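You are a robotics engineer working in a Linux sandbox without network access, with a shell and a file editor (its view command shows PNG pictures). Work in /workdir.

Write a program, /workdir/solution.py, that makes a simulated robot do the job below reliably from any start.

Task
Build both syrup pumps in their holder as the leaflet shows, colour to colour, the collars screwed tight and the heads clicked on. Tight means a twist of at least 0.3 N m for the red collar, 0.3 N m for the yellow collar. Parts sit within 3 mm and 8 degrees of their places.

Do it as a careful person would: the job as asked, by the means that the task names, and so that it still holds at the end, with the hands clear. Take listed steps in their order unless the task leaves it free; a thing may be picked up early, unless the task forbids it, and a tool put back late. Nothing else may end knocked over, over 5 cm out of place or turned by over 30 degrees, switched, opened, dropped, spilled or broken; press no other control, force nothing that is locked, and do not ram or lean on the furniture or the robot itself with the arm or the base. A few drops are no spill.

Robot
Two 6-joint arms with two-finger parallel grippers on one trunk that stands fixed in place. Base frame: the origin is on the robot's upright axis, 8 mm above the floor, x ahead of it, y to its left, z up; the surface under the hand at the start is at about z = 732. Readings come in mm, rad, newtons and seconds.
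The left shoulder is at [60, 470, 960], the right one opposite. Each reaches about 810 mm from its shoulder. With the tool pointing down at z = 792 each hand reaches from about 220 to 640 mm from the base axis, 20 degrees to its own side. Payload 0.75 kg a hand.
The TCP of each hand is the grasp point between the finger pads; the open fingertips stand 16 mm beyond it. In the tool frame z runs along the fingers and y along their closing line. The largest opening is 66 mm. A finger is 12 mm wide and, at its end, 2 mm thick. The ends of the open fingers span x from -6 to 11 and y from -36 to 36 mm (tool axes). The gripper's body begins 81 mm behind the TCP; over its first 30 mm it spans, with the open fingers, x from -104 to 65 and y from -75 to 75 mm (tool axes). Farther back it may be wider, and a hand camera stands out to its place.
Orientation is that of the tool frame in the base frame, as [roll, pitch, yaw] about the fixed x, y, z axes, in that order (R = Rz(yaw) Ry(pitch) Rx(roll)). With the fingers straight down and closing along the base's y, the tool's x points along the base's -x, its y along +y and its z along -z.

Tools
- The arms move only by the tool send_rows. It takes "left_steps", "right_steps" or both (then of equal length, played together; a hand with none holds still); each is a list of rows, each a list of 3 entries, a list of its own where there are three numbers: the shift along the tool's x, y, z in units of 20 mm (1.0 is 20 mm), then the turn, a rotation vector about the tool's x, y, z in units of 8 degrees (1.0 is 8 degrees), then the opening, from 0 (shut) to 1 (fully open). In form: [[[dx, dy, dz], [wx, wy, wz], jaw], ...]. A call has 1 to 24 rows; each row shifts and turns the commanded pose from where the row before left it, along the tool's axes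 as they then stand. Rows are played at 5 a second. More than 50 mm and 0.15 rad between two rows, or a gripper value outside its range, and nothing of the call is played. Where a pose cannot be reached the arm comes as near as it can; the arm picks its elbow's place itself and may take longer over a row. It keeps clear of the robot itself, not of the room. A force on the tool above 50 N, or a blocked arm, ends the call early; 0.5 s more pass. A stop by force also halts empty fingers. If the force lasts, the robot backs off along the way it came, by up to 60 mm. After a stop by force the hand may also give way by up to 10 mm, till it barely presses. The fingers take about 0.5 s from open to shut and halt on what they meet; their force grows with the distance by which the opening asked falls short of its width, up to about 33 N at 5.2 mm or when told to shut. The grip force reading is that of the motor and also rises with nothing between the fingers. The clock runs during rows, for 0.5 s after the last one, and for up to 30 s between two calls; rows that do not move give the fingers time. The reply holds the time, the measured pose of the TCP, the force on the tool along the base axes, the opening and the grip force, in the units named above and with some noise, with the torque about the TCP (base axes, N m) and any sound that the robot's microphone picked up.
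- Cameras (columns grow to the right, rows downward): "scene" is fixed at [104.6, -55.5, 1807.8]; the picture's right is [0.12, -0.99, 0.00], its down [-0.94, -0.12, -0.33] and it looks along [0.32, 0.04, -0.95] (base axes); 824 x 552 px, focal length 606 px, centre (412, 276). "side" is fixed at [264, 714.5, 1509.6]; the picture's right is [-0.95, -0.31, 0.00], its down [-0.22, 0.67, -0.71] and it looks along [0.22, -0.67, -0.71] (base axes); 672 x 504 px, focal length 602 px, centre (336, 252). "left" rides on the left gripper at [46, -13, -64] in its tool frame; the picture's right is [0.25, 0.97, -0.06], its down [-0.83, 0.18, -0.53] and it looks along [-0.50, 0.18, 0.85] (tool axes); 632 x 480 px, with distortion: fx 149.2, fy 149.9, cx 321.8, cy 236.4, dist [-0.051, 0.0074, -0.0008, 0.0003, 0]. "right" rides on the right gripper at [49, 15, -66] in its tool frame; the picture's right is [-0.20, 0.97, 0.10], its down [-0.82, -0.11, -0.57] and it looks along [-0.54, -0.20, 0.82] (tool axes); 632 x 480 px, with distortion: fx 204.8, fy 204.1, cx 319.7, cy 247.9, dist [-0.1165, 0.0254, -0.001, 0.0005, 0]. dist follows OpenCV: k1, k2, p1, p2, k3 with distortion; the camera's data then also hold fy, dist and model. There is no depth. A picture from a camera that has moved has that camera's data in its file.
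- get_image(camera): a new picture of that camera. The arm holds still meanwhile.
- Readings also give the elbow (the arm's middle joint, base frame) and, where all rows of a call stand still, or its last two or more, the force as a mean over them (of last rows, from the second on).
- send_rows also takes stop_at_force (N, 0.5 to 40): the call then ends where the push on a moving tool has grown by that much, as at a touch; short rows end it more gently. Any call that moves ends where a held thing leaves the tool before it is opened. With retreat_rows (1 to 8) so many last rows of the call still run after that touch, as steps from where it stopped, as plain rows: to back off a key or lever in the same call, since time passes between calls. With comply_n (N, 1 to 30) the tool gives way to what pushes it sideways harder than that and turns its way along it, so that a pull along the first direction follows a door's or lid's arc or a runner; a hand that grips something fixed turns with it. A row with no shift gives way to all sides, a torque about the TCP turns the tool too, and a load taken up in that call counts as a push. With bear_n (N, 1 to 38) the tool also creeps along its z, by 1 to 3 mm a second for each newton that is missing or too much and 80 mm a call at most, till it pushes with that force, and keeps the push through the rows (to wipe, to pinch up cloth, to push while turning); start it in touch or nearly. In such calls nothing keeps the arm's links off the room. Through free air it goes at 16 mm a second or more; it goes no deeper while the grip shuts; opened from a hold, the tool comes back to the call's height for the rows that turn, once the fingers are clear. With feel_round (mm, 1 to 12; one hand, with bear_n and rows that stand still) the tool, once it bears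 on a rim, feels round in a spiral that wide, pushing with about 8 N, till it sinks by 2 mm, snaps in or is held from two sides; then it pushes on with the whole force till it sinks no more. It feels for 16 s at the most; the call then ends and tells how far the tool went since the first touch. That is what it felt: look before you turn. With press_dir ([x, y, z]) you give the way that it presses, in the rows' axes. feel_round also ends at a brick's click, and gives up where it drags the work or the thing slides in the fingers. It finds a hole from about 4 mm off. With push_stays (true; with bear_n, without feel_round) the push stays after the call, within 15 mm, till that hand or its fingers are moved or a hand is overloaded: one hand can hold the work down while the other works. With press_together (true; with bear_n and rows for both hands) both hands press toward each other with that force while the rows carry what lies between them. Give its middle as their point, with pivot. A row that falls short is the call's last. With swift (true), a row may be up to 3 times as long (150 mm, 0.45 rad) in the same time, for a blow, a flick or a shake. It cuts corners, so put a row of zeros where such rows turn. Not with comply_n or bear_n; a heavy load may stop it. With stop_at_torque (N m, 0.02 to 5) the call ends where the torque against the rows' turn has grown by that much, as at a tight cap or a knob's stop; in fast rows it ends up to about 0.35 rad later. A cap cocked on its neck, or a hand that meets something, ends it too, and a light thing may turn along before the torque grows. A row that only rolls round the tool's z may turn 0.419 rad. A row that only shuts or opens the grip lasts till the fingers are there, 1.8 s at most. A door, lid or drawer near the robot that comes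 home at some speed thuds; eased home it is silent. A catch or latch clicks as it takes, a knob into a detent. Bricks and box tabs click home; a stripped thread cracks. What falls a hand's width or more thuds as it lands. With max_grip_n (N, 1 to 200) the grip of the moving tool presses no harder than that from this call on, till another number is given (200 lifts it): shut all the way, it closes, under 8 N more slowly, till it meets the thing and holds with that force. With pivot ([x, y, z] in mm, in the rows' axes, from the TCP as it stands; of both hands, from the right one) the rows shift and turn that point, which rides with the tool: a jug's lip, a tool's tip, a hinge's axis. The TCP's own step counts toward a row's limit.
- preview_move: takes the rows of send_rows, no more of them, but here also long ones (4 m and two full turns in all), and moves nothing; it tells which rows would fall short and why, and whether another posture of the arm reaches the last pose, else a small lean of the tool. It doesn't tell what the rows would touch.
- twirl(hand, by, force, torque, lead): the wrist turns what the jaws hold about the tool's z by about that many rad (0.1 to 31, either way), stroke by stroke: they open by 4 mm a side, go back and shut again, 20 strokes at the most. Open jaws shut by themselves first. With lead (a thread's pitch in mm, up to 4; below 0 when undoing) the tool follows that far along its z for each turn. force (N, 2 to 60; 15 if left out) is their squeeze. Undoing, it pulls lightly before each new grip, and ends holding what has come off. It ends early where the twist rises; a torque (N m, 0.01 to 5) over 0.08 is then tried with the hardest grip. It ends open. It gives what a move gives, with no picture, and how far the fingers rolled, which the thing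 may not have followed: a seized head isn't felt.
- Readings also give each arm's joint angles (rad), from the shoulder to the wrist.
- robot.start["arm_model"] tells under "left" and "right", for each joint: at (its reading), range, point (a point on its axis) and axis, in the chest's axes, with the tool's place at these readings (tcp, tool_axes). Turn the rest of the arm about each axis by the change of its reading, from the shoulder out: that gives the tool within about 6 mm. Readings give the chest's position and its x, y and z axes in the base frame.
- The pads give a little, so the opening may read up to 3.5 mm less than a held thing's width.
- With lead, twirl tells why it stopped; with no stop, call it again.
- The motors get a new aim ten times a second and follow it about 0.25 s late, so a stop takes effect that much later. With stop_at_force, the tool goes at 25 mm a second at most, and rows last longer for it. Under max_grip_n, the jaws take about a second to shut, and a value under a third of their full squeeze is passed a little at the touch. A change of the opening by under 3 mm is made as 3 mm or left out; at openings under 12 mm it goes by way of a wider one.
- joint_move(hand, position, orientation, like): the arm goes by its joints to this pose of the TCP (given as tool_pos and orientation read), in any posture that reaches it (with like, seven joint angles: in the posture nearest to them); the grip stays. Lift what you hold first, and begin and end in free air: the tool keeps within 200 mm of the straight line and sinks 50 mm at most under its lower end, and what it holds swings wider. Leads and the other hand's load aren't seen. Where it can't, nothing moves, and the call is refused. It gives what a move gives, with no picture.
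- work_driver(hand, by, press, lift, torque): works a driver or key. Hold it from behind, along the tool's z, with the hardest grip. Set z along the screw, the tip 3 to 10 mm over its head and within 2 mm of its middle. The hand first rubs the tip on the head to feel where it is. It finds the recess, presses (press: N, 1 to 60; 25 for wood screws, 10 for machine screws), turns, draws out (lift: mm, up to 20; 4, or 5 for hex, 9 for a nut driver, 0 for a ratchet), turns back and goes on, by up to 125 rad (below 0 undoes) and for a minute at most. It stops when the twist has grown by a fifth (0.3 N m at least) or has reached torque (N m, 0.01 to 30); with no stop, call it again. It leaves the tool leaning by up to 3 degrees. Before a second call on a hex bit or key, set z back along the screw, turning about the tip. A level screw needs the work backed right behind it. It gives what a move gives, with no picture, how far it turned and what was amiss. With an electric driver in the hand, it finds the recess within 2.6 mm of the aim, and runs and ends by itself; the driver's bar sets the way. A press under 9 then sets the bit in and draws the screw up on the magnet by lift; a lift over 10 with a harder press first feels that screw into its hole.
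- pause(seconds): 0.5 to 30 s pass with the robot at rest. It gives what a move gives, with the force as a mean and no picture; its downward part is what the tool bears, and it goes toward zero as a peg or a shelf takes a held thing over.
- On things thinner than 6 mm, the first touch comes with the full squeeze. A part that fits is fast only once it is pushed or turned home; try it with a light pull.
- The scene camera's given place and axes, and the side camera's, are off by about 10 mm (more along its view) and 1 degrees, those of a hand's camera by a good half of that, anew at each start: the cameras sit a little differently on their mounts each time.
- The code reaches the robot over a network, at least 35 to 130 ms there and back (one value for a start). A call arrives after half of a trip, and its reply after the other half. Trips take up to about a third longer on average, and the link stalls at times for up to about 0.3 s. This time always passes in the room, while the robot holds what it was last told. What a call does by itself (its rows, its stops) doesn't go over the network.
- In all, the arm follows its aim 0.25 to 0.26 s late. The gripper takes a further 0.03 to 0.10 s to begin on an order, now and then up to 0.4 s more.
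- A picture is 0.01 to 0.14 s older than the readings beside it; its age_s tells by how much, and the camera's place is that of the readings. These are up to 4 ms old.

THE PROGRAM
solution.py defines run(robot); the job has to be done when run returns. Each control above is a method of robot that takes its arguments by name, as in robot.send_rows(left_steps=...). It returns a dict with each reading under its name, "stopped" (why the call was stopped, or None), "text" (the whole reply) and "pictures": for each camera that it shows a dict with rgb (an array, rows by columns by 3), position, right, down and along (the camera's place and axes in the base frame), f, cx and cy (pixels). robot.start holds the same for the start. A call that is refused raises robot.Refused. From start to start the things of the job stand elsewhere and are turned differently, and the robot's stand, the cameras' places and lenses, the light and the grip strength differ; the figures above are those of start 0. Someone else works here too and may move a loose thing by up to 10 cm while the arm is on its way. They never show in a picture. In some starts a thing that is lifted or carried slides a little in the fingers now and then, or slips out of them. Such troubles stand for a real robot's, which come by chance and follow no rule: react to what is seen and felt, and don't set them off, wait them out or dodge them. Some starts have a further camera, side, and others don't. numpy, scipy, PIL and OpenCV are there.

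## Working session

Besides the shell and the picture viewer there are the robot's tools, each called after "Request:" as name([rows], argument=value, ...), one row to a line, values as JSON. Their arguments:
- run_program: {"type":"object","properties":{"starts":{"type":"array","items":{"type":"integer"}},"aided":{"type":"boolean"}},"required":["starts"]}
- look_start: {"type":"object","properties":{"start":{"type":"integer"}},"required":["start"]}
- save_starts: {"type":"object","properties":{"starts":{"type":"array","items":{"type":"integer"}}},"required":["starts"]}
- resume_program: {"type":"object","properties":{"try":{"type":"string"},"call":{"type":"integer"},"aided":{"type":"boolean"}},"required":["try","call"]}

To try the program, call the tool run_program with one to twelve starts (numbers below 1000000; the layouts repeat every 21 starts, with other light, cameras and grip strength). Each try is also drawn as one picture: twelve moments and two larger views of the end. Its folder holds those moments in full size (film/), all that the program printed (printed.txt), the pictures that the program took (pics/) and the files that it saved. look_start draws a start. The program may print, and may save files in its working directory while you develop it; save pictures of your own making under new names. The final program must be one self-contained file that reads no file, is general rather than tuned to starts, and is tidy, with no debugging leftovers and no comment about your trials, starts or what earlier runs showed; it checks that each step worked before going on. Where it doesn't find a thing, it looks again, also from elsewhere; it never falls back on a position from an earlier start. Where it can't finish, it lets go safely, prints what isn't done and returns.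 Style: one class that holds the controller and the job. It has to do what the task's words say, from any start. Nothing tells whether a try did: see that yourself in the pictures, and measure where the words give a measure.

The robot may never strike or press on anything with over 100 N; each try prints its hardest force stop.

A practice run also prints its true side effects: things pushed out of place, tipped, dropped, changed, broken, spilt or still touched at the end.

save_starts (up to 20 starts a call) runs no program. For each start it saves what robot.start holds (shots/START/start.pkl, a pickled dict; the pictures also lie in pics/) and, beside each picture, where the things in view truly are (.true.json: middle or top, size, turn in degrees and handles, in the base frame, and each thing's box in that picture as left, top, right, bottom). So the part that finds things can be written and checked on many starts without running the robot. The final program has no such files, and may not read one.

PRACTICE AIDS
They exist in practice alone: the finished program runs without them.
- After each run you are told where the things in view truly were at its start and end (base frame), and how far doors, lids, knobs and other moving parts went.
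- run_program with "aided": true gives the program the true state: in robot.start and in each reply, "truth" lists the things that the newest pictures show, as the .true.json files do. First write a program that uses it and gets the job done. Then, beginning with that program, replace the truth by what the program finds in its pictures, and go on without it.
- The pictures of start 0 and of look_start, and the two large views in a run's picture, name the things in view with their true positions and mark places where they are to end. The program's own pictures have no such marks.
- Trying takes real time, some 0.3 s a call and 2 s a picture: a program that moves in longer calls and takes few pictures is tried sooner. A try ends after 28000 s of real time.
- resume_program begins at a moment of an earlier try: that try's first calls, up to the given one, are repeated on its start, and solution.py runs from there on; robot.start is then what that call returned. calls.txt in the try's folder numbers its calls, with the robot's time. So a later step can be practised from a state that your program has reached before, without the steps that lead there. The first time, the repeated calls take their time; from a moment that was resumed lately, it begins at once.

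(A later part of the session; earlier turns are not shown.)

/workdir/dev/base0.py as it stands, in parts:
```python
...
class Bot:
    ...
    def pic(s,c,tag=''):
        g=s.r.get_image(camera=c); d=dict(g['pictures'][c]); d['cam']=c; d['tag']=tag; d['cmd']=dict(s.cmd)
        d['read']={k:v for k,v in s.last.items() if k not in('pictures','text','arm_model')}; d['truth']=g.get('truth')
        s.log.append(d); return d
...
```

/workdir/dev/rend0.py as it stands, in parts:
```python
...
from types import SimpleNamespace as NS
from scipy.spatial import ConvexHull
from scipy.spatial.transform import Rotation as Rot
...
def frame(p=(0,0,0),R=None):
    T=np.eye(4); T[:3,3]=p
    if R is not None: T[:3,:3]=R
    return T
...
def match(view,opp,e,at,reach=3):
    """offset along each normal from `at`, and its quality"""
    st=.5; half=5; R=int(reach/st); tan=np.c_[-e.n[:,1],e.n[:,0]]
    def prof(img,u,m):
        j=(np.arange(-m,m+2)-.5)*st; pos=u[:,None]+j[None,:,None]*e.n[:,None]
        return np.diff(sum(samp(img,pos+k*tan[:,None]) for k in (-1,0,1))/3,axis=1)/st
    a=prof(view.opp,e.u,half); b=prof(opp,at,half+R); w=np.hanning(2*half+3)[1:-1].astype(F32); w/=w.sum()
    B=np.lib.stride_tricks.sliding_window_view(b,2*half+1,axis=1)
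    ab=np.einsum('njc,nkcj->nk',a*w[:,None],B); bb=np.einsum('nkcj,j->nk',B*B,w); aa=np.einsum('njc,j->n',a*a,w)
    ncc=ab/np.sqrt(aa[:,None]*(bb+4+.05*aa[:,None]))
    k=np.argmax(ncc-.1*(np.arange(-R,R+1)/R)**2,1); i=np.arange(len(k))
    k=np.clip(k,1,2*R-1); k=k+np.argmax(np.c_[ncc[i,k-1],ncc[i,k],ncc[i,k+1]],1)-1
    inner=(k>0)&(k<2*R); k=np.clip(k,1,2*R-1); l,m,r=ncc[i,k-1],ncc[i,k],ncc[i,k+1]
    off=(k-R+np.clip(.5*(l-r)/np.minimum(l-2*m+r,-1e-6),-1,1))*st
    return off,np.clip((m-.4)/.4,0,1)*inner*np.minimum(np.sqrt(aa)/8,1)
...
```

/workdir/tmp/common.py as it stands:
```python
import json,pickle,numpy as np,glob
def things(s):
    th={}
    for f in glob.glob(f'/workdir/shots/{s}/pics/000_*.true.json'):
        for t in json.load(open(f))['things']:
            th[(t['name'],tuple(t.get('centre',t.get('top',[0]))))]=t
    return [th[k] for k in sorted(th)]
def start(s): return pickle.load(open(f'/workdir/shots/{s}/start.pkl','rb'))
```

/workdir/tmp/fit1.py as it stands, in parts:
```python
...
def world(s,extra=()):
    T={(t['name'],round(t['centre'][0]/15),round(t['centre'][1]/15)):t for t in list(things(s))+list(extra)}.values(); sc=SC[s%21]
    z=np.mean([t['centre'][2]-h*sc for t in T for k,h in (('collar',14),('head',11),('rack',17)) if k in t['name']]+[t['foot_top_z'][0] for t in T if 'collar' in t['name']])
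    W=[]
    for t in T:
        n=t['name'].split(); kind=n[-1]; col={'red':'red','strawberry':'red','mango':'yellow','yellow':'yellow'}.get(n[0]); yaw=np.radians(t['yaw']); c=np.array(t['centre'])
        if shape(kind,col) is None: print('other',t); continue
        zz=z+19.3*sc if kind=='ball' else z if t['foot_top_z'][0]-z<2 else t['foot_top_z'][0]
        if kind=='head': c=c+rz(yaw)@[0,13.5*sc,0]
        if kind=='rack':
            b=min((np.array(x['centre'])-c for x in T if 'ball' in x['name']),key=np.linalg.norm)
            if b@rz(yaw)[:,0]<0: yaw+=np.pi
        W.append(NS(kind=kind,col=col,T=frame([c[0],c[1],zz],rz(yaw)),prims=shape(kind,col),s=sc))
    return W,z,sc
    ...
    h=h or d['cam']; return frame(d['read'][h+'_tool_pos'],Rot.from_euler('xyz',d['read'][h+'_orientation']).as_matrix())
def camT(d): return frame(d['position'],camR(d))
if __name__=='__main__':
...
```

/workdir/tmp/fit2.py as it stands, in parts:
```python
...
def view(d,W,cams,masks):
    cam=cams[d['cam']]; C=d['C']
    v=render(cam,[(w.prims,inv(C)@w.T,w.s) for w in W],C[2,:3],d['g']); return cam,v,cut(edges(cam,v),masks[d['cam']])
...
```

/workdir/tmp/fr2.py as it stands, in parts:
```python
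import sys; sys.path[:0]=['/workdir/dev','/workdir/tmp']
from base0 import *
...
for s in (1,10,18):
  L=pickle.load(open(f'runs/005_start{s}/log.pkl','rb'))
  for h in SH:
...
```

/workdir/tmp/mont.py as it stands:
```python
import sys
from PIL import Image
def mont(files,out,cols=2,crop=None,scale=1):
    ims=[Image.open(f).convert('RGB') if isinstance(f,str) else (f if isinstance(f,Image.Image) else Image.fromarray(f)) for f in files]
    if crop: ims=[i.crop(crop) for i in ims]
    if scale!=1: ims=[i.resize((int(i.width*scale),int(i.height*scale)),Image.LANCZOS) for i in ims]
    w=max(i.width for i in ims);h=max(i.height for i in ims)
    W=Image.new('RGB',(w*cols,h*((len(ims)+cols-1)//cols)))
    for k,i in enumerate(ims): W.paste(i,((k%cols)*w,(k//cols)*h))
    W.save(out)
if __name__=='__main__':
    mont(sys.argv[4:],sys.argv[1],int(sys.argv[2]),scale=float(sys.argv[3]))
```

View /workdir/tmp/a.png

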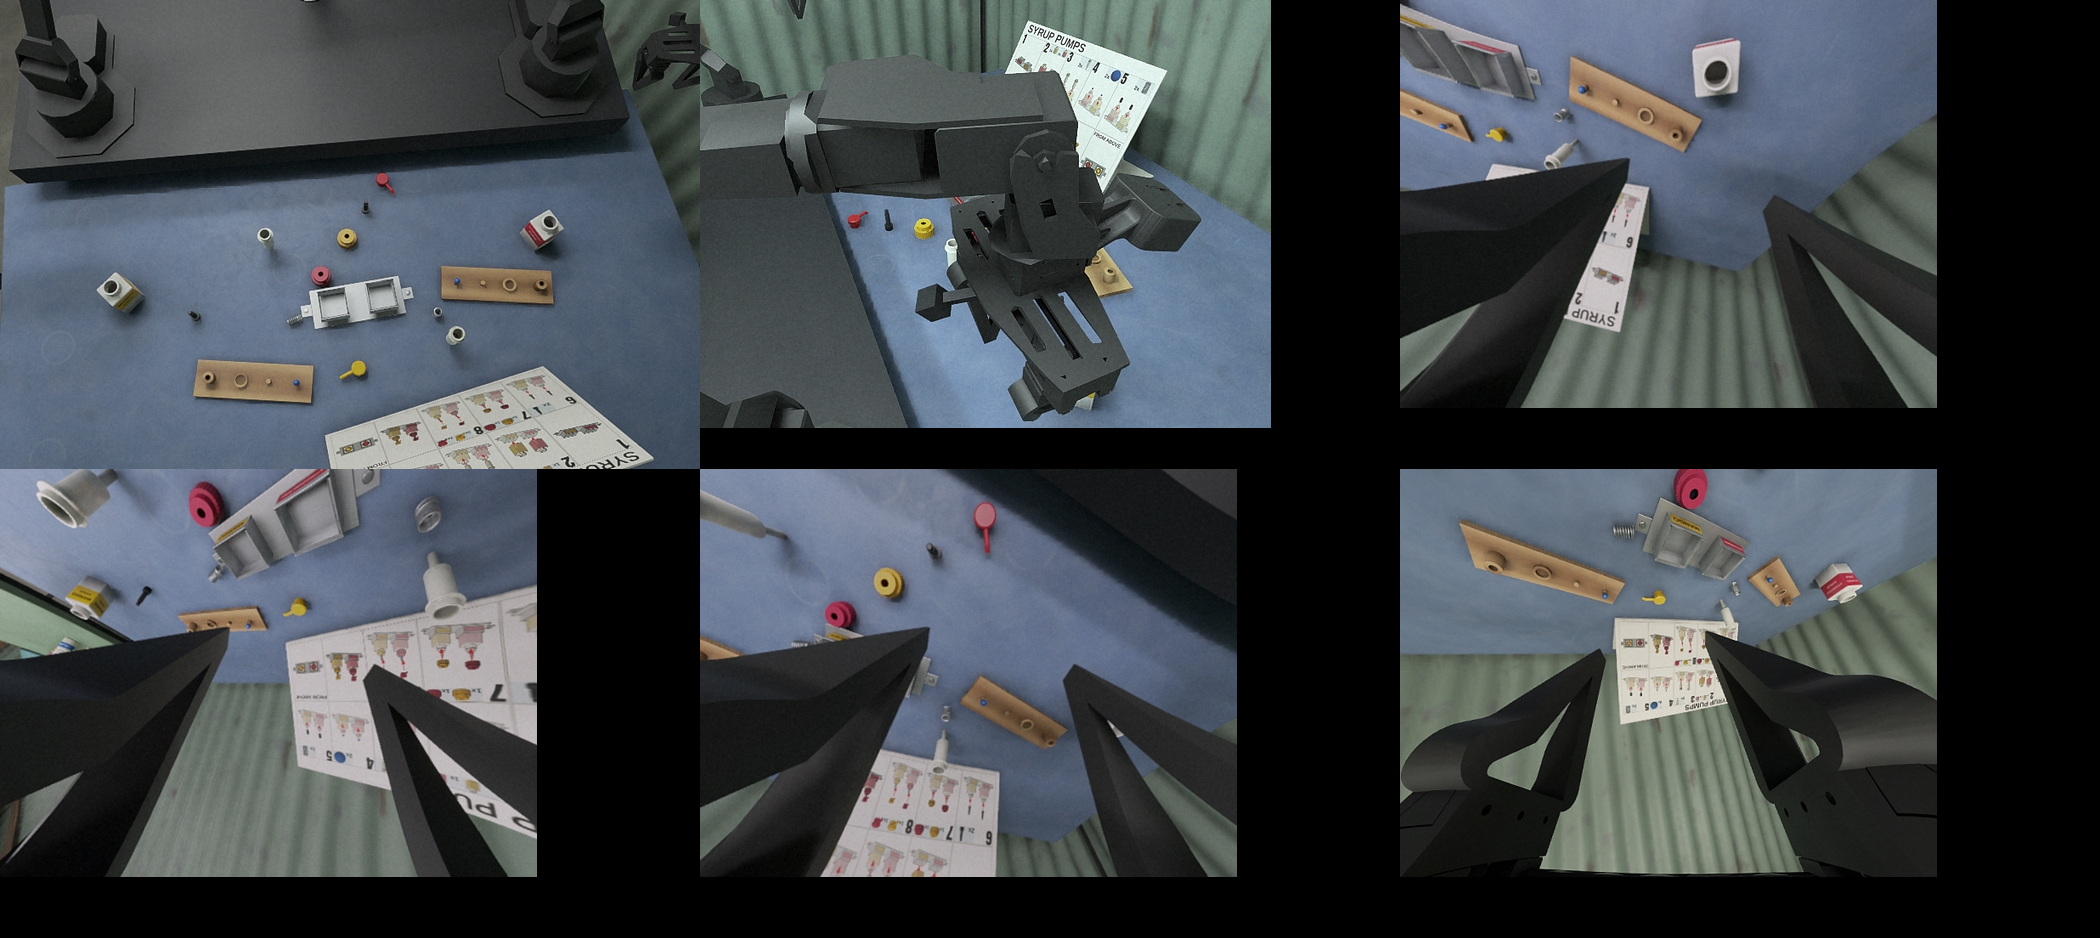

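```bash
mkdir -p /workdir/src; cd /workdir; rm -f tmp/fitb1.pkl tmp/fitb18.pkl
cat > src/10_geometry.py <<'E'
"""Builds two syrup pumps in their holder.

The parts are found by drawing models of them into the pictures.  One Kalman filter holds the
parts' poses together with the errors of the arms and cameras, so every picture also calibrates
the robot.  Poses are 4x4 matrices in mm, in the base's axes with z = 0 on the table top.
"""
import itertools
from functools import lru_cache
from types import SimpleNamespace as Record

import cv2
import numpy as np
from scipy.spatial import ConvexHull, cKDTree
from scipy.spatial.transform import Rotation

F32 = np.float32
X, Y, Z = np.eye(3)
norm = np.linalg.norm


# ---------------------------------------------------------------- poses

def shift(*vector):
    pose = np.eye(4)
    pose[:3, 3] = np.ravel(vector)
    return pose


def turn(axis, angle):
    """Rotation about axis 0, 1 or 2; an array of angles gives an array of poses."""
    pose = np.tile(np.eye(4), np.shape(angle) + (1, 1))
    a, b = (axis + 1) % 3, (axis + 2) % 3
    pose[..., a, a] = pose[..., b, b] = np.cos(angle)
    pose[..., b, a] = np.sin(angle)
    pose[..., a, b] = -np.sin(angle)
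    return pose


def twist(six):
    pose = shift(six[:3])
    pose[:3, :3] = cv2.Rodrigues(np.asarray(six[3:6], float))[0]
    return pose


def untwist(pose):
    return np.r_[pose[:3, 3], Rotation.from_matrix(pose[:3, :3]).as_rotvec()]


def inverse(pose):
    return np.linalg.inv(pose)


def apply(pose, points):
    points = np.asarray(points, float)
    if points.ndim == 1:
        return pose[..., :3, :3] @ points + pose[..., :3, 3]
    return points @ np.swapaxes(pose[..., :3, :3], -1, -2) + pose[..., None, :3, 3]


def adjoint(pose):
    """Carries a small twist from a frame into that frame's parent."""
    x, y, z = pose[:3, 3]
    out = np.zeros((6, 6))
    out[:3, :3] = out[3:, 3:] = pose[:3, :3]
    out[:3, 3:] = np.array([[0, -z, y], [z, 0, -x], [-y, x, 0]]) @ pose[:3, :3]
    return out


def between(start, end, shares):
    """Poses along the straight way from start to end."""
    step = untwist(inverse(start) @ end)
    return np.array([start @ twist(step * share) for share in shares])


def yaw_of(pose):
    return np.arctan2(pose[1, 0] - pose[0, 1], pose[0, 0] + pose[1, 1])


def wrap(angle, period=2 * np.pi):
    return (angle + period / 2) % period - period / 2


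def corners(low, high):
    return np.array(list(itertools.product(*zip(low, high))), float)


# ---------------------------------------------------------------- arm kinematics

SHOULDERS = {'left': (60, 470, 960), 'right': (60, -470, 960)}
UPPER_ARM, FOREARM, WRIST_TO_TCP = (59.55, 0, 300), 300, 199.7
DOWN = turn(1, np.pi)
FLANGE = shift(WRIST_TO_TCP, 0, 0) @ turn(1, np.pi / 2)
JOINTS = [(np.eye(4), 2), (np.eye(4), 1), (shift(UPPER_ARM) @ turn(1, -np.pi / 2), 1),
          (shift(FOREARM, 0, 0), 0), (np.eye(4), 1), (np.eye(4), 0)]
JOINT_LOW = np.array([-2.0, -1.2, 0.55, -2.8, 0.3, -2.8])    # short of stops and singularities
JOINT_HIGH = np.array([2.0, 1.12, 2.8, 2.8, 2.08, 2.8])
PAD = np.array([3.5, 0, 11])                                 # where the fingers hold, tool frame


def link_poses(joints):
    """The six links and the tool, from the shoulder, for one posture or an array of them."""
    poses = [np.eye(4)]
    for k, (offset, axis) in enumerate(JOINTS):
        poses.append(poses[-1] @ offset @ turn(axis, joints[..., k]))
    return poses[1:] + [poses[-1] @ FLANGE]


def solve_joints(tool):
    """Elbow-up joint angles for tool poses given from the shoulder."""
    x, y, z = np.moveaxis(apply(tool, -WRIST_TO_TCP * Z), -1, 0)
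    upper, lean = norm(UPPER_ARM), np.arctan2(UPPER_ARM[0], UPPER_ARM[2])
    span = np.clip(np.sqrt(x * x + y * y + z * z), 50, upper + FOREARM - 0.01)
    waist = np.arctan2(y, x)
    shoulder = (np.arctan2(np.hypot(x, y), z) - lean
                - np.arccos((upper ** 2 + span ** 2 - FOREARM ** 2) / (2 * upper * span)))
    elbow = lean + np.arccos((span ** 2 - upper ** 2 - FOREARM ** 2) / (2 * upper * FOREARM))
    rest = turn(1, np.pi / 2 - shoulder - elbow) @ turn(2, -waist) @ tool @ inverse(FLANGE)
    return np.stack([waist, shoulder, elbow, np.arctan2(rest[..., 1, 0], -rest[..., 2, 0]),
                     np.arccos(np.clip(rest[..., 0, 0], -1, 1)),
                     np.arctan2(rest[..., 0, 1], rest[..., 0, 2])], -1)


def jacobian(joints, point):
    """Shift of a point of the tool and turn of the tool for each joint, in the base's axes."""
    poses = link_poses(joints)
    spot = apply(poses[-1], point)
    return np.array([np.r_[np.cross(pose[:3, axis], spot - pose[:3, 3]), pose[:3, axis]]
                     for pose, (_, axis) in zip(poses, JOINTS)]).T


def joint_lag(joints, way):
    """How far each soft joint trails its command, by weight and by friction against its way."""
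    poses = link_poses(joints)
    masses = [(1, 0.8, 0.7 * np.array(UPPER_ARM)), (2, 0.85, 180 * X), (5, 0.7, 90 * X + 8 * Z)]
    load = np.array([sum(np.cross(apply(poses[link], at) - poses[k][:3, 3], -0.00981 * kg * Z)
                         @ poses[k][:3, axis] for link, kg, at in masses if link >= k)
                     for k, (_, axis) in enumerate(JOINTS)])
    friction = np.array([1.6, 3.4 + 1.4 * abs(load[1]), 7.5, 2.4, 4.0, 2.0])
    return (friction * way - load * [0, 2.95, 1.8, 15, 5, 0]) / 1000


def attitude(heading, tilt):
    """Tool pose about its pads: fingers down, leaning by tilt so that they point to heading."""
    return turn(2, heading) @ turn(1, -np.asarray(tilt)) @ DOWN @ shift(-PAD)


E
cat > src/20_shapes.py <<'E'
# ---------------------------------------------------------------- models of the things

PAINT = {'white': (200, 200, 195), 'milk': (185, 188, 178), 'red': (190, 35, 60),
         'yellow': (205, 170, 20), 'black': (42, 42, 46), 'hole': (20, 20, 20),
         'steel': (160, 164, 168), 'blue': (45, 90, 185), 'wood': (165, 125, 80),
         'grey': (150, 154, 154), 'robot': (38, 38, 40)}
POCKETS = {'red': 50, 'yellow': -50}


def hull(points, paint, pose=np.eye(4)):
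    points = apply(pose, points)
    planes = np.unique(ConvexHull(points).equations.round(4) + 0.0, axis=0)
    return Record(form='hull', planes=planes.astype(F32), pose=np.eye(4), points=points,
                  paint=paint)


def block(low, high, paint, pose=np.eye(4)):
    return hull(corners(low, high), paint, pose)


def tube(radius, bottom, top, paint, bore=0, pose=np.eye(4)):
    rim = [(1.08 * radius * np.cos(a), 1.08 * radius * np.sin(a), z)
           for a in np.arange(8) * np.pi / 4 for z in (bottom, top)]
    return Record(form='tube', radius=radius, bore=bore, bottom=bottom, top=top, pose=pose,
                  points=apply(pose, rim), paint=paint)


def sphere(radius, paint):
    return Record(form='sphere', radius=radius, pose=shift(radius * Z), paint=paint,
                  points=tube(radius, 0, 2 * radius, paint).points)


def holder_solids():
    solids = [block((-39.6, -94.1, 0), (39.6, 94.1, 3.6), 'grey'),
              block((-11.7, -116, 0), (11.7, 116, 2), 'grey')]
    for colour, y in POCKETS.items():
        solids += [block((26, -29.4, 3.6), (29.4, 29.4, 35), 'grey',
                         shift(y * Y) @ turn(2, k * np.pi / 2)) for k in range(4)]
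        solids.append(block((-29.7, y - 26.7, 8.2), (-29.4, y + 26.7, 28.9), colour))
    return solids


@lru_cache(None)
def model(kind, colour=None):
    """The solids of a thing at its nominal size, standing on its origin."""
    if kind == 'holder':
        solids = holder_solids()
    elif kind == 'leaflet':
        solids = [block((0, -210, z), (4, 210, z + 30), 'white', turn(1, 0.52))
                  for z in range(0, 300, 30)]
    elif kind == 'rack':
        solids = [block((-115, -35, 0), (115, 35, 9.8), 'wood'),
                  tube(4, 10, 20, 'wood', 0, shift(85 * X)),
                  tube(5, 10, 18, 'wood', 0, shift(30 * X)),
                  tube(13, 10, 18, 'wood', 10, shift(-25 * X)),
                  tube(11, 10, 34, 'wood', 5, shift(-85 * X))]
    elif kind == 'bottle':
        shoulder = np.r_[corners((-25, -25, 73.1), (25, 25, 75.6)),
                         corners((-14, -14, 78), (14, 14, 78.4))]
        solids = [block((-25, -25, 0), (25, 25, 34.4), 'white'),
                  block((-25, -25, 34.4), (25, 25, 73.1), colour), hull(shoulder, 'white'),
                  tube(15.9, 76, 94, 'white', 12.7), tube(12.7, 76, 78.6, 'hole')]
    elif kind == 'barrel':
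        solids = [tube(3.9, 0, 35.3, 'milk'), tube(11.7, 35.3, 86.2, 'milk', 9.8),
                  tube(15.5, 86.2, 88.2, 'milk', 9.8), tube(12, 88.2, 98, 'milk', 9.8),
                  tube(10.3, 36, 50, 'hole')]
    elif kind == 'ball':
        solids = [sphere(6, 'blue')]
    elif kind == 'spring':
        solids = [tube(7.9, 0, 29.5, 'steel', 6.5)]
    elif kind == 'plunger':
        solids = [tube(8.4, 0, 12.4, 'black'), tube(4.9, 12.4, 42.3, 'black'),
                  tube(3.5, 42.3, 52, 'black')]
    elif kind == 'collar':
        solids = [tube(20.1, 0, 17.3, colour), tube(15.5, 17.3, 28, colour),
                  tube(5.2, 18, 28.1, 'hole')]
    elif kind == 'head':
        spout = shift(15.6 * Z) @ turn(1, -np.pi / 2)
        solids = [tube(10.5, 0, 13.8, colour), tube(14, 13.8, 20.6, colour),
                  tube(3.5, 10, 32.5, colour, 0, spout),
                  tube(3.5, 0, 9, colour, 0, spout @ shift(31.5 * Z) @ turn(1, -0.62))]
    elif kind == 'finger':
        solids = [hull(np.r_[corners((-1.5, 0, 15.7), (8.5, 1.7, 15.8)),
                             corners((-25.1, 6.5, -50), (21.5, 31, -49.9))] * (1, colour, 1),
                       'robot')]
    elif kind == 'knuckle':
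        solids = [hull(np.r_[corners((-18, 3, -28), (19, 24, -27.9)),
                             corners((-27, 4, -80), (31, 34, -42))] * (1, colour, 1), 'robot')]
    elif kind == 'palm':
        solids = [block((-38, -75, -111), (38, 75, -78), 'robot'),
                  block((-115, -27, -150), (-30, 27, -103), 'robot'),
                  block((-38, -38, -235), (38, 38, -111), 'robot')]
    elif kind == 'camera':
        solids = [block((-28, -16, -38), (21, 16, -4), 'robot')]
    elif kind == 'forearm':
        solids = [block((-40, -42, -42), (FOREARM, 42, 42), 'robot')]
    else:
        raise ValueError(kind)
    points = np.vstack([solid.points for solid in solids])
    middle = (points.min(0) + points.max(0)) / 2
    return Record(solids=solids, middle=middle, radius=norm(points - middle, axis=1).max(),
                  box=corners(points.min(0), points.max(0)))


def chords(points, count):
    """Points along all straight lines between the given ones."""
    first, second = np.triu_indices(len(points), 1)
    share = np.linspace(0, 1, count)[:, None, None]
    return (points[first] * share + points[second] * (1 - share)).reshape(-1, 3)


@lru_cache(None)
def skin(kind, colour=None):
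    """A thinned cloud of points over a model, its corners included."""
    shape = model(kind, colour)
    points = np.vstack([solid.points for solid in shape.solids]
                       + [chords(solid.points, 13) for solid in shape.solids])
    cell = np.clip(shape.radius / 4, 4, 30)
    keep = np.unique(np.round(points / cell), axis=0, return_index=True)[1]
    return points[np.union1d(keep, np.arange(len(shape.solids[0].points)))]


E
cat > src/30_vision.py <<'E'
# ---------------------------------------------------------------- drawing and matching

FINE = 2                                                     # rays per pixel, each way
OPPONENT = np.array([[1 / 3, 1 / 3, 1 / 3], [0.6, -0.6, 0], [0.3, 0.3, -0.6]])


def make_lens(picture):
    height, width = picture['rgb'].shape[:2]
    lens = Record(size=np.array([width, height]), dist=np.array(picture.get('dist', np.zeros(5))),
                  focal=np.array([picture['f'], picture.get('fy', picture['f'])]),
                  centre=np.array([picture['cx'], picture['cy']]) - 0.5)
    grid = np.stack(np.meshgrid(np.arange(width), np.arange(height)), -1).reshape(-1, 2)
    rays = unproject(lens, grid).reshape(height, width, 3).astype(F32)
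    lens.rays = cv2.resize(rays, None, fx=FINE, fy=FINE)
    lens.widest = 1.1 * (rays[..., :2] ** 2).sum(-1).max()
    return lens


def given_pose(picture):
    """The camera pose that a picture's data state."""
    left, _, right = np.linalg.svd(np.c_[picture['right'], picture['down'], picture['along']])
    pose = shift(picture['position'])
    pose[:3, :3] = left @ right
    return pose


def unproject(lens, pixels):
    flat = ((pixels - lens.centre) / lens.focal).reshape(-1, 1, 2)
    flat = cv2.undistortPointsIter(flat, np.eye(3), lens.dist, None, None, (1, 25, 0))[:, 0]
    return np.c_[flat, np.ones(len(flat))]


def project(lens, points):
    depth = np.maximum(points[..., 2], 0.01)
    x, y = points[..., 0] / depth, points[..., 1] / depth
    shrink = np.sqrt(lens.widest / np.maximum(x * x + y * y, lens.widest))
    x, y = x * shrink, y * shrink
    k1, k2, p1, p2, k3 = lens.dist
    r = x * x + y * y
    gain = 1 + r * (k1 + r * (k2 + r * k3))
    return np.stack([x * gain + 2 * p1 * x * y + p2 * (r + 2 * x * x),
                     y * gain + 2 * p2 * x * y + p1 * (r + 2 * y * y)],
                    -1) * lens.focal + lens.centre


def pixel_box(lens, points, margin):
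    """The pixels that a convex set of points in the camera's frame can cover."""
    if points[:, 2].max() < 3:
        return np.zeros(2, int), np.zeros(2, int)
    pixels = project(lens, chords(points, 7) if np.ptp(points, axis=0).max()
                     > 0.3 * points[:, 2].min() else points)
    return (np.clip(pixels.min(0) - margin, 0, lens.size).astype(int),
            np.clip(pixels.max(0) + margin + 1, 0, lens.size).astype(int))


def sample(image, pixels):
    return cv2.remap(image, pixels.astype(F32), None, cv2.INTER_LINEAR,
                     borderMode=cv2.BORDER_REPLICATE)


def develop(rgb):
    """A picture in opponent colours at a standard brightness, and the table's colour in it."""
    few = rgb[::4, ::4].reshape(-1, 3).astype(F32)
    bluish = (few[:, 2] > 1.12 * few[:, 0] + 1) & (few[:, 2] > few[:, 1]) & (few[:, 2] > 18)
    table = np.median(few[bluish], 0) if bluish.sum() > 200 else np.array([80., 100, 120])
    gain = 95 / table.mean()
    return cv2.GaussianBlur(cv2.transform(rgb * F32(gain), OPPONENT), (0, 0), 0.6), table * gain


def gradients(image):
    return np.dstack([cv2.Sobel(image, -1, 1, 0, scale=1 / 8),
                      cv2.Sobel(image, -1, 0, 1, scale=1 / 8)])


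def cast_hull(solid, eye, rays, up):
    near = np.zeros(rays.shape[:2], F32)
    far, facing = near + np.inf, near.copy()
    for plane in solid.planes:
        slope, gap = rays @ plane[:3], -(eye @ plane[:3] + plane[3])
        depth = gap / slope
        depth[~(depth > 0)] = np.inf
        if gap < 0:
            facing[depth > near] = plane[:3] @ up
            np.maximum(near, depth, out=near)
        else:
            np.minimum(far, depth, out=far)
    near[(near >= far) | (near == 0)] = np.inf
    return near, facing


def cast_sphere(solid, eye, rays, up):
    a, b = (rays * rays).sum(-1), rays @ eye
    depth = (-b - np.sqrt(b * b - a * (eye @ eye - solid.radius ** 2))) / a
    return np.where(depth > 0, depth, np.inf), (eye @ up + depth * (rays @ up)) / solid.radius


def cast_tube(solid, eye, rays, up):
    x, y, z = cv2.split(rays)
    flat = x * x + y * y + F32(1e-12)
    closest, miss = -(x * eye[0] + y * eye[1]) / flat, (x * eye[1] - y * eye[0]) ** 2 / flat

    def wall(radius, side):
        depth = closest + side * np.sqrt((F32(radius ** 2) - miss) / flat)
        height = eye[2] + depth * z
        return np.where((height >= solid.bottom) & (height <= solid.top) & (depth > 0),
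                        depth, np.inf)

    near = wall(solid.radius, -1)
    facing = ((eye[0] + near * x) * up[0] + (eye[1] + near * y) * up[1]) / F32(solid.radius)
    if not solid.bottom <= eye[2] <= solid.top:
        level, side = (solid.top, 1) if eye[2] > solid.top else (solid.bottom, -1)
        depth = (F32(level) - eye[2]) / z
        square = miss + flat * (depth - closest) ** 2
        hit = (square <= solid.radius ** 2) & (square >= solid.bore ** 2) & (depth > 0)
        near[hit], facing[hit] = depth[hit], side * up[2]
    if solid.bore:
        depth = wall(solid.bore, 1)
        hit = depth < near
        near[hit], facing[hit] = depth[hit], -1
    return near, facing


def draw(view, items, up, low, high):
    """Ray-casts items (model, pose in the camera's frame, size) over a box of a view's pixels."""
    rays = view.lens.rays[FINE * low[1]:FINE * high[1], FINE * low[0]:FINE * high[0]]
    depth = np.full(rays.shape[:2], np.inf, F32)
    owner = np.full(rays.shape[:2], -1, np.int8)
    rgb = np.empty(rays.shape, F32)
    rgb[:] = view.table
    casters = {'hull': cast_hull, 'sphere': cast_sphere, 'tube': cast_tube}

    def window(points):
        start, end = (np.clip(pixel_box(view.lens, points, 2), low, high) - low) * FINE
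        return np.s_[start[1]:end[1], start[0]:end[0]] if (end > start).all() else None

    for index, (shape, pose, size) in enumerate(items):
        if len(shape.solids) > 1 and window(apply(pose, size * shape.box)) is None:
            continue
        for solid in shape.solids:
            part = window(apply(pose, size * solid.points))
            if part is None:
                continue
            axes = pose[:3, :3] @ solid.pose[:3, :3]
            eye = -apply(pose, size * solid.pose[:3, 3]) @ axes / size
            with np.errstate(all='ignore'):
                near, facing = casters[solid.form](solid, eye.astype(F32),
                                                   cv2.transform(rays[part], axes.T / size),
                                                   (up @ axes).astype(F32))
            hit = near < depth[part]
            depth[part][hit], owner[part][hit] = near[hit], index
            rgb[part][hit] = np.outer(0.68 + 0.32 * np.maximum(facing[hit], -0.5),
                                      F32(PAINT[solid.paint]))
    image = cv2.transform(cv2.resize(rgb, tuple(high - low), interpolation=cv2.INTER_AREA),
                          OPPONENT)
    return Record(low=low, depth=depth, owner=owner, rgb=rgb,
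                  image=cv2.GaussianBlur(image, (0, 0), 0.9))


def outlines(lens, drawing, count):
    """For each of the first items of a drawing, points on its unhidden edges (or None)."""
    depth, owner = drawing.depth, drawing.owner
    height, width = depth.shape
    found = []
    for dy, dx in ((0, 1), (1, 0)):
        step = cv2.absdiff(drawing.rgb[dy:, dx:], drawing.rgb[:height - dy, :width - dx])
        y, x = np.nonzero(cv2.transform(step, np.ones((1, 3))) > 25)
        behind = depth[y, x] > depth[y + dy, x + dx]
        found.append(np.c_[x + dx * behind, y + dy * behind, x + dx / 2, y + dy / 2])
    found = np.random.default_rng(0).permutation(np.vstack(found))
    found = found[((found[:, :2] > 6 * FINE)
                   & (found[:, :2] < np.array([width, height]) - 7 * FINE)).all(1)]
    columns, rows = found[:, :2].astype(int).T
    slopes = gradients(drawing.image)
    result = []
    for index in range(count):
        mine = np.flatnonzero(owner[rows, columns] == index)
        x, y = columns[mine], rows[mine]
        free = np.ones(len(mine), bool)
        for dx, dy in itertools.product((-3 * FINE, 0, 3 * FINE), repeat=2):
            other = owner[y + dy, x + dx]
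            free &= (other == index) | (depth[y + dy, x + dx] > depth[y, x] - 3)
        chosen = mine[free][:240]
        if len(chosen) < 16:
            result.append(None)
            continue
        pixels = (found[chosen, 2:] + 0.5) / FINE - 0.5
        gx, gy = np.split(sample(slopes, pixels[None])[0], 2, axis=1)
        angle = 0.5 * np.arctan2(2 * (gx * gy).sum(1), (gx * gx - gy * gy).sum(1))
        pixels = pixels + drawing.low
        result.append(Record(
            pixels=pixels, normals=np.c_[np.cos(angle), np.sin(angle)], slopes=np.c_[gx, gy],
            points=unproject(lens, pixels) * depth[rows[chosen], columns[chosen], None],
            length=free.sum() / FINE / 1.27))
    return result


def likely_shifts(image, outline, radius):
    """The few shifts at which an outline fits a picture best, each with its score."""
    spots = np.round(outline.pixels[:110]).astype(int)
    low, high = spots.min(0) - radius, spots.max(0) + radius + 1
    field = gradients(sample(image, np.dstack(np.meshgrid(*map(np.arange, low, high)))))
    field /= np.sqrt((field * field).sum(2, keepdims=True) + 16)
    strength = norm(outline.slopes[:110], axis=1) + 1e-6
    weights = np.minimum(strength, 12) / np.minimum(strength, 12).sum()
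    span = 2 * radius + 1
    score = sum(field[y:y + span, x:x + span] @ (slope * weight) for (x, y), slope, weight
                in zip(spots - low, outline.slopes, weights / strength))
    y, x = np.nonzero((score >= cv2.dilate(score, np.ones((5, 5)))) & (score > 0.2))
    return [(np.array([x[k], y[k]]) - radius, score[y[k], x[k]])
            for k in np.argsort(-score[y, x])[:4]]


def agreeing_shifts(options, spread, worths):
    """Chooses at most one shift for each outline so that they suit their joint covariance."""
    pairs = [(k, offset, worths[k] * (score - 0.2))
             for k, shifts in enumerate(options) for offset, score in shifts]
    best_total, best = 0, {}
    for seed in sorted(pairs, key=lambda pair: -pair[2])[:6]:
        mean, cover, chosen, total, left = np.zeros(len(spread)), spread, {}, 0, [seed]
        while left:
            gains = []
            for k, offset, worth in left:
                own = slice(2 * k, 2 * k + 2)
                distance = (offset - mean[own]) @ np.linalg.solve(cover[own, own],
                                                                  offset - mean[own])
                gains.append(worth - distance / 2 if distance < 20 else -1)
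            if max(gains) <= 0:
                break
            k, offset, _ = left[np.argmax(gains)]
            own = slice(2 * k, 2 * k + 2)
            gain = cover[:, own] @ inverse(cover[own, own])
            mean, cover = mean + gain @ (offset - mean[own]), cover - gain @ cover[own]
            chosen[k], total = offset, total + max(gains)
            left = [pair for pair in pairs if pair[0] not in chosen]
        if total > best_total:
            best_total, best = total, chosen
    return best


def edge_offsets(image, drawing, outline, offset, reach):
    """How far along its normal each drawn edge point is seen, and how alike it looks there."""
    half, steps = 5, int(2 * reach)
    along = outline.normals[:, None, ::-1] * (-1, 1)

    def profile(source, pixels, extent):
        line = (pixels[:, None] + (np.arange(-extent, extent + 2)[:, None] - 0.5) / 2
                * outline.normals[:, None])
        return np.diff(sum(sample(source, line + k * along) for k in (-1, 0, 1)), axis=1) / 1.5

    drawn = profile(drawing.image, outline.pixels - drawing.low, half)
    seen = np.lib.stride_tricks.sliding_window_view(
        profile(image, outline.pixels + offset, half + steps), 2 * half + 1, axis=1)
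    taper = np.hanning(2 * half + 3)[1:-1].astype(F32) / (half + 1)
    energy = np.einsum('njc,j->n', drawn * drawn, taper)[:, None] + 1e-6
    alike = (np.einsum('njc,nkcj->nk', drawn * taper[:, None], seen)
             / np.sqrt(energy * (np.einsum('nkcj,j->nk', seen * seen, taper) + 4 + energy / 20)))
    before, here, after = alike[:, :-2], alike[:, 1:-1], alike[:, 2:]
    places = np.arange(1 - steps, steps)
    peaks = np.where((here >= before) & (here >= after), here, 0)
    best = np.arange(len(alike)), np.argmax(peaks - 0.1 * (places / steps) ** 2, 1)
    fraction = (before - after)[best] / np.minimum(2 * (before + after - 2 * here)[best], -1e-6)
    quality = np.clip((peaks[best] - 0.4) / 0.4, 0, 1)
    return ((places[best[1]] + np.clip(fraction, -1, 1)) / 2 + outline.normals @ offset, quality,
            np.minimum(np.sqrt(energy[:, 0]) / 8, 1))


def pixel_rates(lens, points, directions, origin):
    """How pixels move along directions as a thing shifts, turns and grows before the camera."""
    here = project(lens, points)
    rates = np.stack([((project(lens, points + 0.01 * axis) - here) * directions).sum(1) * 100
                      for axis in (X, Y, Z)], 1)
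    return np.c_[rates, np.cross(points, rates), ((points - origin) * rates).sum(1)]


E
cat > src/40_estimate.py <<'E'
class PumpBuilder:
    """The controller and the job."""

    def __init__(self, robot):
        self.robot = robot
        self.scale = 1.0
        self.cover = np.array([[0.05 ** 2]])
        self.nodes = []
        self.things = []
        self.lenses = {}
        self.mounts = {}
        self.stand = self.add_node(shift(-738 * Z), [0, 0, 9, 0, 0, 0])
        self.arms = {hand: self.make_arm(hand) for hand in SHOULDERS}
        self.take_readings(robot.start)
        for name in ('scene', *SHOULDERS):
            picture = (robot.start['pictures'].get(name)
                       or robot.get_image(camera=name)['pictures'][name])
            self.lenses[name] = make_lens(picture)
            if name in self.arms:
                pose, spread = inverse(self.arms[name].read) @ given_pose(picture), (5, 0.01)
            else:
                pose, spread = given_pose(picture), (11, 0.018)
            self.mounts[name] = self.add_node(pose, np.repeat(spread, 3))

    def make_arm(self, hand):
        errors = [self.add_node(np.eye(4), np.r_[[5 if k == 0 else 0.6] * 3,
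                                                 0.003 + 0.04 * np.eye(3)[axis]])
                  for k, (_, axis) in enumerate(JOINTS)]
        return Record(hand=hand, side=np.sign(SHOULDERS[hand][1]), errors=errors, held=None,
                      command=None, aim=None, trim=np.zeros(6), way=np.zeros(6), opening=66)

    def take_readings(self, reply):
        self.reply = reply
        for hand, arm in self.arms.items():
            arm.read = shift(reply[f'{hand}_tool_pos'])
            arm.read[:3, :3] = Rotation.from_euler('xyz', reply[f'{hand}_orientation']).as_matrix()
            arm.joints = solve_joints(inverse(shift(SHOULDERS[hand])) @ arm.read)
            arm.width = reply[f'{hand}_grip_width']
            arm.force = np.array(reply[f'{hand}_contact_force'])
            arm.torque = np.array(reply[f'{hand}_wrist_torque'])

    # ------------------------------------------------------------ the filter

    def add_node(self, pose, spread, **fields):
        """A pose that the filter estimates; its error is a twist in its own frame."""
        count = len(self.cover)
        self.cover = np.pad(self.cover, (0, 6))
        node = Record(slot=slice(count, count + 6), pose=pose, **fields)
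        self.cover[node.slot, node.slot] = np.diag(np.square(spread))
        self.nodes.append(node)
        return node

    def add_thing(self, kind, colour, pose):
        thing = self.add_node(pose, np.zeros(6), kind=kind, colour=colour, arm=None, fitted=False)
        self.things.append(thing)
        return thing

    def loosen(self, thing, shifts, turns, about=None):
        """Lets a thing have moved, in the base's axes at its foot or in the frame given."""
        pose = self.pose_of(thing)
        carry = adjoint(inverse(pose) @ (shift(pose[:3, 3]) if about is None else about))
        spread = np.r_[np.broadcast_to(shifts, 3), np.broadcast_to(turns, 3)]
        self.cover[thing.slot, thing.slot] += carry * spread ** 2 @ carry.T

    def follow(self, links):
        """The pose at the end of a chain of fixed poses and nodes, and its rates by the state."""
        pose, rates = np.eye(4), np.zeros((6, len(self.cover)))
        for link in links:
            if isinstance(link, Record):
                pose = pose @ link.pose
                rates[:, link.slot] = adjoint(pose)
            else:
                pose = pose @ link
        return pose, rates

    def arm_chain(self, arm, joints=None):
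        if arm is None:
            return []
        links = [self.stand, shift(SHOULDERS[arm.hand])]
        for (offset, axis), error, angle in zip(JOINTS, arm.errors,
                                                arm.joints if joints is None else joints):
            links += [offset, error, turn(axis, angle)]
        return links + [FLANGE]

    def tool(self, arm, joints=None):
        """Where the tool truly is at these joint readings, or at the present ones."""
        return self.follow(self.arm_chain(arm, joints))[0]

    def pose_of(self, thing):
        return thing.pose if thing.arm is None else self.tool(thing.arm) @ thing.pose

    def hand_over(self, thing, arm):
        """From now on the thing rides with this arm, or with none."""
        pose, rates = self.follow(self.arm_chain(thing.arm) + [thing])
        parent, parent_rates = self.follow(self.arm_chain(arm))
        change = np.eye(len(self.cover))
        change[thing.slot] = adjoint(inverse(pose)) @ (rates - parent_rates)
        self.cover = change @ self.cover @ change.T
        if thing.arm:
            thing.arm.held = None
        thing.pose, thing.arm = inverse(parent) @ pose, arm
        if arm:
            arm.held = thing

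    def nudge(self, step):
        self.scale *= 1 + step[0]
        for node in self.nodes:
            node.pose = node.pose @ twist(step[node.slot])

    # ------------------------------------------------------------ looking

    def snap(self, camera):
        image, table = develop(self.robot.get_image(camera=camera)['pictures'][camera]['rgb'])
        return Record(camera=camera, lens=self.lenses[camera], image=image, table=table,
                      joints={hand: arm.joints for hand, arm in self.arms.items()},
                      widths={hand: arm.width for hand, arm in self.arms.items()})

    def camera_chain(self, view):
        arm = self.arms.get(view.camera)
        carrier = self.arm_chain(arm, view.joints[arm.hand]) if arm else [self.stand]
        return carrier + [self.mounts[view.camera]]

    def hand_pieces(self, arm, width):
        """(kind, side, pose in the tool's frame) of the pieces of a hand."""
        return [(kind, side, shift(side * width / 2 * Y))
                for kind in ('finger', 'knuckle') for side in (1, -1)] + [
            ('palm', None, np.eye(4)), ('camera', None, shift(self.mounts[arm.hand].pose[:3, 3]))]

    def robot_pieces(self, view):
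        pieces = []
        for hand, arm in self.arms.items():
            links = link_poses(view.joints[hand])
            listed = self.hand_pieces(arm, view.widths[hand])
            listed.append(('forearm', None, inverse(links[-1]) @ links[2]))
            pieces += [Record(slot=(hand, kind, side), kind=kind, colour=side, pose=pose, arm=arm)
                       for kind, side, pose in listed[:4 if hand == view.camera else None]]
        return pieces

    def sight(self, view, wanted, whole=False):
        """Draws what a view should show; gives the drawing and the wanted things' outlines."""
        camera, camera_rates = self.follow(self.camera_chain(view))
        to_camera = inverse(camera)
        carriers = {hand: self.follow(self.arm_chain(arm, view.joints[hand]))
                    for hand, arm in self.arms.items()}
        others = [thing for thing in self.things + self.robot_pieces(view) if thing not in wanted]
        items = [(model(thing.kind, thing.colour),
                  to_camera @ (carriers[thing.arm.hand][0] if thing.arm else np.eye(4))
                  @ thing.pose, self.size_of(thing)) for thing in wanted + others]
        boxes = np.array([pixel_box(view.lens, apply(pose, size * shape.box), 10)
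                          for shape, pose, size in items[:len(wanted)]]
                         + [((0, 0), view.lens.size * whole)])
        boxes = boxes[(boxes[:, 1] - boxes[:, 0]).min(1) > 14]
        if not len(boxes):
            return None, []
        drawing = draw(view, items, camera[2, :3], boxes[:, 0].min(0), boxes[:, 1].max(0))
        seen = []
        for index, outline in enumerate(outlines(view.lens, drawing, len(wanted))):
            if outline is None or outline.length < 14:
                continue
            thing = wanted[index]
            carrier, rates = carriers[thing.arm.hand] if thing.arm else self.follow([])
            if thing in self.nodes:
                rates = rates + self.follow([carrier, thing])[1]
            grows = np.eye(1, len(self.cover)) * (thing.kind in SCALED)
            outline.rates = np.r_[adjoint(to_camera) @ (rates - camera_rates), grows]
            outline.play = np.zeros((7, 12))
            for k, (hand, arm) in enumerate(self.arms.items()):
                share = (thing.arm is arm) - (view.camera == hand)
                outline.play[:6, 6 * k:6 * k + 6] = (adjoint(to_camera @ carriers[hand][0])
                                                     * ARM_PLAY * share)
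            outline.thing, outline.index, outline.origin = thing, index, items[index][1][:3, 3]
            outline.zoom = view.lens.focal[0] / outline.points[:, 2].mean()
            seen.append(outline)
        return drawing, seen

    def size_of(self, thing):
        return self.scale if thing.kind in SCALED else 1

    def expected_spread(self, seen):
        rates = np.vstack([outline.rates for outline in seen])
        play = np.vstack([outline.play for outline in seen])
        return rates, rates @ self.cover @ rates.T + play @ play.T

    def coarse_shifts(self, view, seen):
        """The shift of each outline in the picture, as far as they agree with each other."""
        rates = block_diag(*[pixel_rates(view.lens, np.tile(outline.points.mean(0), (2, 1)),
                                         np.eye(2), outline.origin) for outline in seen])
        spread = rates @ self.expected_spread(seen)[1] @ rates.T
        widths = np.sqrt(np.diag(spread).reshape(-1, 2).max(1))
        spread += np.diag(np.repeat(1 + np.minimum(0.2 * widths, 2), 2) ** 2)
        options = [likely_shifts(view.image, outline, int(min(3 * width + 4, 48)))
                   for outline, width in zip(seen, widths)]
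        return agreeing_shifts(options, spread,
                               [np.clip(outline.length / 4, 15, 40) for outline in seen])

    def absorb(self, view, wanted):
        """Fits the state to a view.  Gives the outlines in sight, each with its score (0 to 1)."""
        drawing, seen = self.sight(view, wanted)
        shifts = self.coarse_shifts(view, seen) if seen else {}
        results = {outline.index: outline for outline in seen}
        for outline in seen:
            outline.score = 0
        offsets = {seen[k].index: offset for k, offset in shifts.items()}
        total, shrink = np.zeros(len(self.cover)), 0
        for reach in (4, 3, 3, 2.5, 2.5, 2.5):
            seen = [outline for outline in seen if outline.index in offsets]
            if not seen:
                self.nudge(-total)
                return list(results.values())
            for outline in seen:
                outline.offsets, outline.quality, outline.strength = edge_offsets(
                    view.image, drawing, outline, offsets[outline.index], reach)
                outline.guess = outline.normals @ offsets[outline.index]
                outline.drawing = drawing
                results[outline.index] = outline
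            estimate, shrink, moved = self.fit_edges(view, seen, total)
            self.nudge(estimate - total)
            total = estimate
            if moved < 1.2:
                break
            offsets = {outline.index: np.zeros(2) for outline in seen}
            drawing, seen = self.sight(view, wanted)
        self.cover -= (shrink + shrink.T) / 2
        return list(results.values())

    def fit_edges(self, view, seen, total):
        """One robust Kalman step: the state's change, its covariance's, and the pixels moved."""
        rates, spread = self.expected_spread(seen)
        so_far = (rates @ total).reshape(-1, 7)
        for outline in seen:
            outward = ((outline.pixels - outline.pixels.mean(0)) * outline.normals).sum(1)
            outline.rows = pixel_rates(view.lens, outline.points, outline.normals, outline.origin)
            outline.noise = np.hypot(0.45, 0.35 * outline.zoom)
            outline.biases = outline.noise * np.c_[0.35 * outline.normals, 0.6 * np.sign(outward)]
            outline.misfit = outline.offsets - outline.guess
        for softness in (4, 2.5, 1.6, 1.3):
            blocks, pulls = [], []
            for outline, done in zip(seen, so_far):
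                weights = (outline.quality * outline.strength / outline.noise ** 2
                           / (1 + (outline.misfit / softness / outline.noise) ** 2) ** 2
                           * min(outline.length / 4, 60) / len(outline.pixels))
                if softness < 2:
                    weights = weights * np.clip((outline.score - 0.2) / 0.25, 0, 1) ** 2
                weighted = outline.biases.T * weights
                outline.unbias = outline.biases @ np.linalg.solve(
                    weighted @ outline.biases + np.eye(3), weighted)
                weighted = (outline.rows - outline.unbias @ outline.rows).T * weights
                blocks.append(weighted @ outline.rows)
                pulls.append(weighted @ (outline.offsets + outline.rows @ done))
            information = block_diag(*blocks)
            blend = inverse(np.eye(len(spread)) + information @ spread)
            pull = blend @ np.concatenate(pulls)
            moved = 0
            for outline, change in zip(seen, (spread @ pull).reshape(-1, 7) - so_far):
                left = outline.offsets - outline.rows @ change
                outline.misfit = left - outline.unbias @ left
                outline.score = np.average(
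                    outline.quality * np.exp(-0.5 * (left / (2 * outline.noise)) ** 2),
                    weights=outline.strength)
                moved = max(moved, np.percentile(abs(outline.rows @ change), 90))
        gain = self.cover @ rates.T
        return gain @ pull, gain @ blend @ information @ gain.T, moved

E
sed -i 's/^from scipy.spatial import ConvexHull/from scipy.linalg import block_diag\nfrom scipy.spatial import ConvexHull/' src/10_geometry.py
cat > src/35_tables.py <<'E'
# ---------------------------------------------------------------- the job

ORDER = ('bottle', 'barrel', 'ball', 'spring', 'plunger', 'collar', 'head')
SCALED = ORDER + ('holder', 'rack')
ARM_PLAY = np.repeat((0.35, 0.0012), 3)                      # what the encoders can't resolve


E
cat > dev/build.sh <<'E'
#!/bin/sh
cd /workdir; cat src/[0-9]*.py > dev/sol.py
E
chmod +x dev/build.sh; dev/build.sh
cat > dev/off.py <<'E'
import sys,pickle,time; sys.path[:0]=['/workdir/dev','/workdir/tmp']
from sol import *
import sol
from common import things as truth_things
from mont import mont
np.set_printoptions(precision=2,suppress=True,linewidth=200)
SC={0: 1.048, 1: 1.07, 2: 1.009, 3: 1.048, 4: 0.961, 5: 1.04, 6: 0.93, 7: 0.943, 8: 0.974, 9: 0.952, 10: 1.0, 11: 0.978, 12: 0.939, 13: 1.035, 14: 0.935, 15: 1.07, 16: 0.957, 17: 0.97, 18: 1.057, 19: 1.022, 20: 1.078}
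class Fake:
    def __init__(s,L):
        s.L=L; rd=dict(L[0]['read']); pics={}
        for c in ('scene','left','right'):
            d=next(d for d in L if d['cam']==c); pics[c]=d
            if c!='scene': rd.update({k:v for k,v in d['read'].items() if k.startswith(c)})
        s.start=dict(rd,pictures=pics)
    def get_image(s,camera): return {'pictures':{camera:s.cur}}
def load(path,cls=None):
    L=pickle.load(open(path+'/log.pkl','rb')); r=Fake(L); b=(cls or PumpBuilder)(r); V=[]
    for d in L:
        if d['cam']=='side': continue
        r.cur=d; b.take_readings(d['read']); v=b.snap(d['cam']); V.append(v)
    return b,V,[t for d in L for t in d['truth']]
def truth(s,extra=()):
    T=[]
    for t in list(truth_things(s%21))+list(extra):
        if not any(u['name']==t['name'] and norm(np.subtract(u['centre'],t['centre'])[:2])<15 for u in T): T.append(t)
    return T
def unopp(im): return np.clip(cv2.transform(im,np.linalg.inv(OPPONENT))*1.25,0,255).astype(np.uint8)
def overlay(b,v,wanted=None,k=1,box=None):
    d,seen=b.sight(v,wanted or b.things); im=cv2.resize(unopp(v.image),None,fx=k,fy=k,interpolation=cv2.INTER_CUBIC)
    for o in seen:
        for u in o.pixels:
            x,y=np.round((u+.5)*k-.5).astype(int); im[y,x]=(0,255,0)
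    return im if box is None else im[box[1]*k:box[3]*k,box[0]*k:box[2]*k]
def true_poses(T,sc):
    zs={}
    out=[]
    for t in T:
        n=t['name'].split(); kind=n[-1]; col={'red':'red','strawberry':'red','mango':'yellow','yellow':'yellow'}.get(n[0]); yaw=np.radians(t['yaw']); c=np.array(t['centre'],float)
        if kind=='head': c=c+turn(2,yaw)[:3,1]*13.5*sc; yaw+=np.pi/2
        if kind=='leaflet': yaw+=np.pi/2; c=c-turn(2,yaw)[:3,0]*t['size'][1]/2
        if kind=='rack':
            bb=min((np.array(x['centre'])-c for x in T if 'ball' in x['name']),key=norm)
            if bb@turn(2,yaw)[:3,0]<0: yaw+=np.pi
        out.append((kind,col,shift(c[0],c[1],19.3*sc*(kind=='ball'))@turn(2,yaw)))
    return out
E
cat > tmp/t1.py <<'E'
import sys; sys.path.insert(0,'/workdir/dev')
from off import *
s=int(sys.argv[1]); t0=time.time(); b,V,ex=load(f'runs/007_start{s}'); print('load',time.time()-t0)
for k,c,p in true_poses(truth(s,ex),SC[s%21]):
    t=b.add_thing(k,c,p); b.loosen(t,(1,1,.1),(.002,.002,.02))
W=[t for t in b.things if t.kind!='leaflet']
for v in V:
    t0=time.time(); R=b.absorb(v,W+[p for p in b.robot_pieces(v) if p.kind=='finger' and p.arm.hand==v.camera]); print(v.camera,round(time.time()-t0,2),' '.join(f'{o.thing.kind[:4]}{o.score:.2f}' for o in R))
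print(b.scale,SC[s%21],b.stand.pose[2,3])
for a in b.arms.values():
    T,J=b.follow(b.arm_chain(a,V[5 if a.hand=='left' else 13].joints[a.hand])); J=adjoint(inverse(T))@J; print(np.sqrt(np.diag(J@b.cover@J.T))*[1,1,1,57,57,57])
mont([overlay(b,V[i]) for i in (0,3,5,8,13,14)],'tmp/a.png',3,scale=.85)
E
export OPENBLAS_NUM_THREADS=1; python tmp/t1.py 43
```

```text
load 0.45027852058410645Traceback (most recent call last):
  File "/workdir/tmp/t1.py", line 8, in <module>
    t0=time.time(); R=b.absorb(v,W+[p for p in b.robot_pieces(v) if p.kind=='finger' and p.arm.hand==v.camera]); print(v.camera,round(time.time()-t0,2),' '.join(f'{o.thing.kind[:4]}{o.score:.2f}' for o in R))
                      ~~~~~~~~^^^^^^^^^^^^^^^^^^^^^^^^^^^^^^^^^^^^^^^^^^^^^^^^^^^^^^^^^^^^^^^^^^^^^^^^^^^^^^^^^
  File "/workdir/dev/sol.py", line 749, in absorb
    shifts = self.coarse_shifts(view, seen) if seen else {}
             ~~~~~~~~~~~~~~~~~~^^^^^^^^^^^^
  File "/workdir/dev/sol.py", line 741, in coarse_shifts
    options = [likely_shifts(view.image, outline, int(min(3 * width + 4, 48)))
               ~~~~~~~~~~~~~^^^^^^^^^^^^^^^^^^^^^^^^^^^^^^^^^^^^^^^^^^^^^^^^^^
  File "/workdir/dev/sol.py", line 475, in likely_shifts
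    score = sum(field[y:y + span, x:x + span] @ (slope * weight) for (x, y), slope, weight
                in zip(spots - low, outline.slopes, weights / strength))
ValueError: operands could not be broadcast together with shapes (69,69) (51,52) 
```

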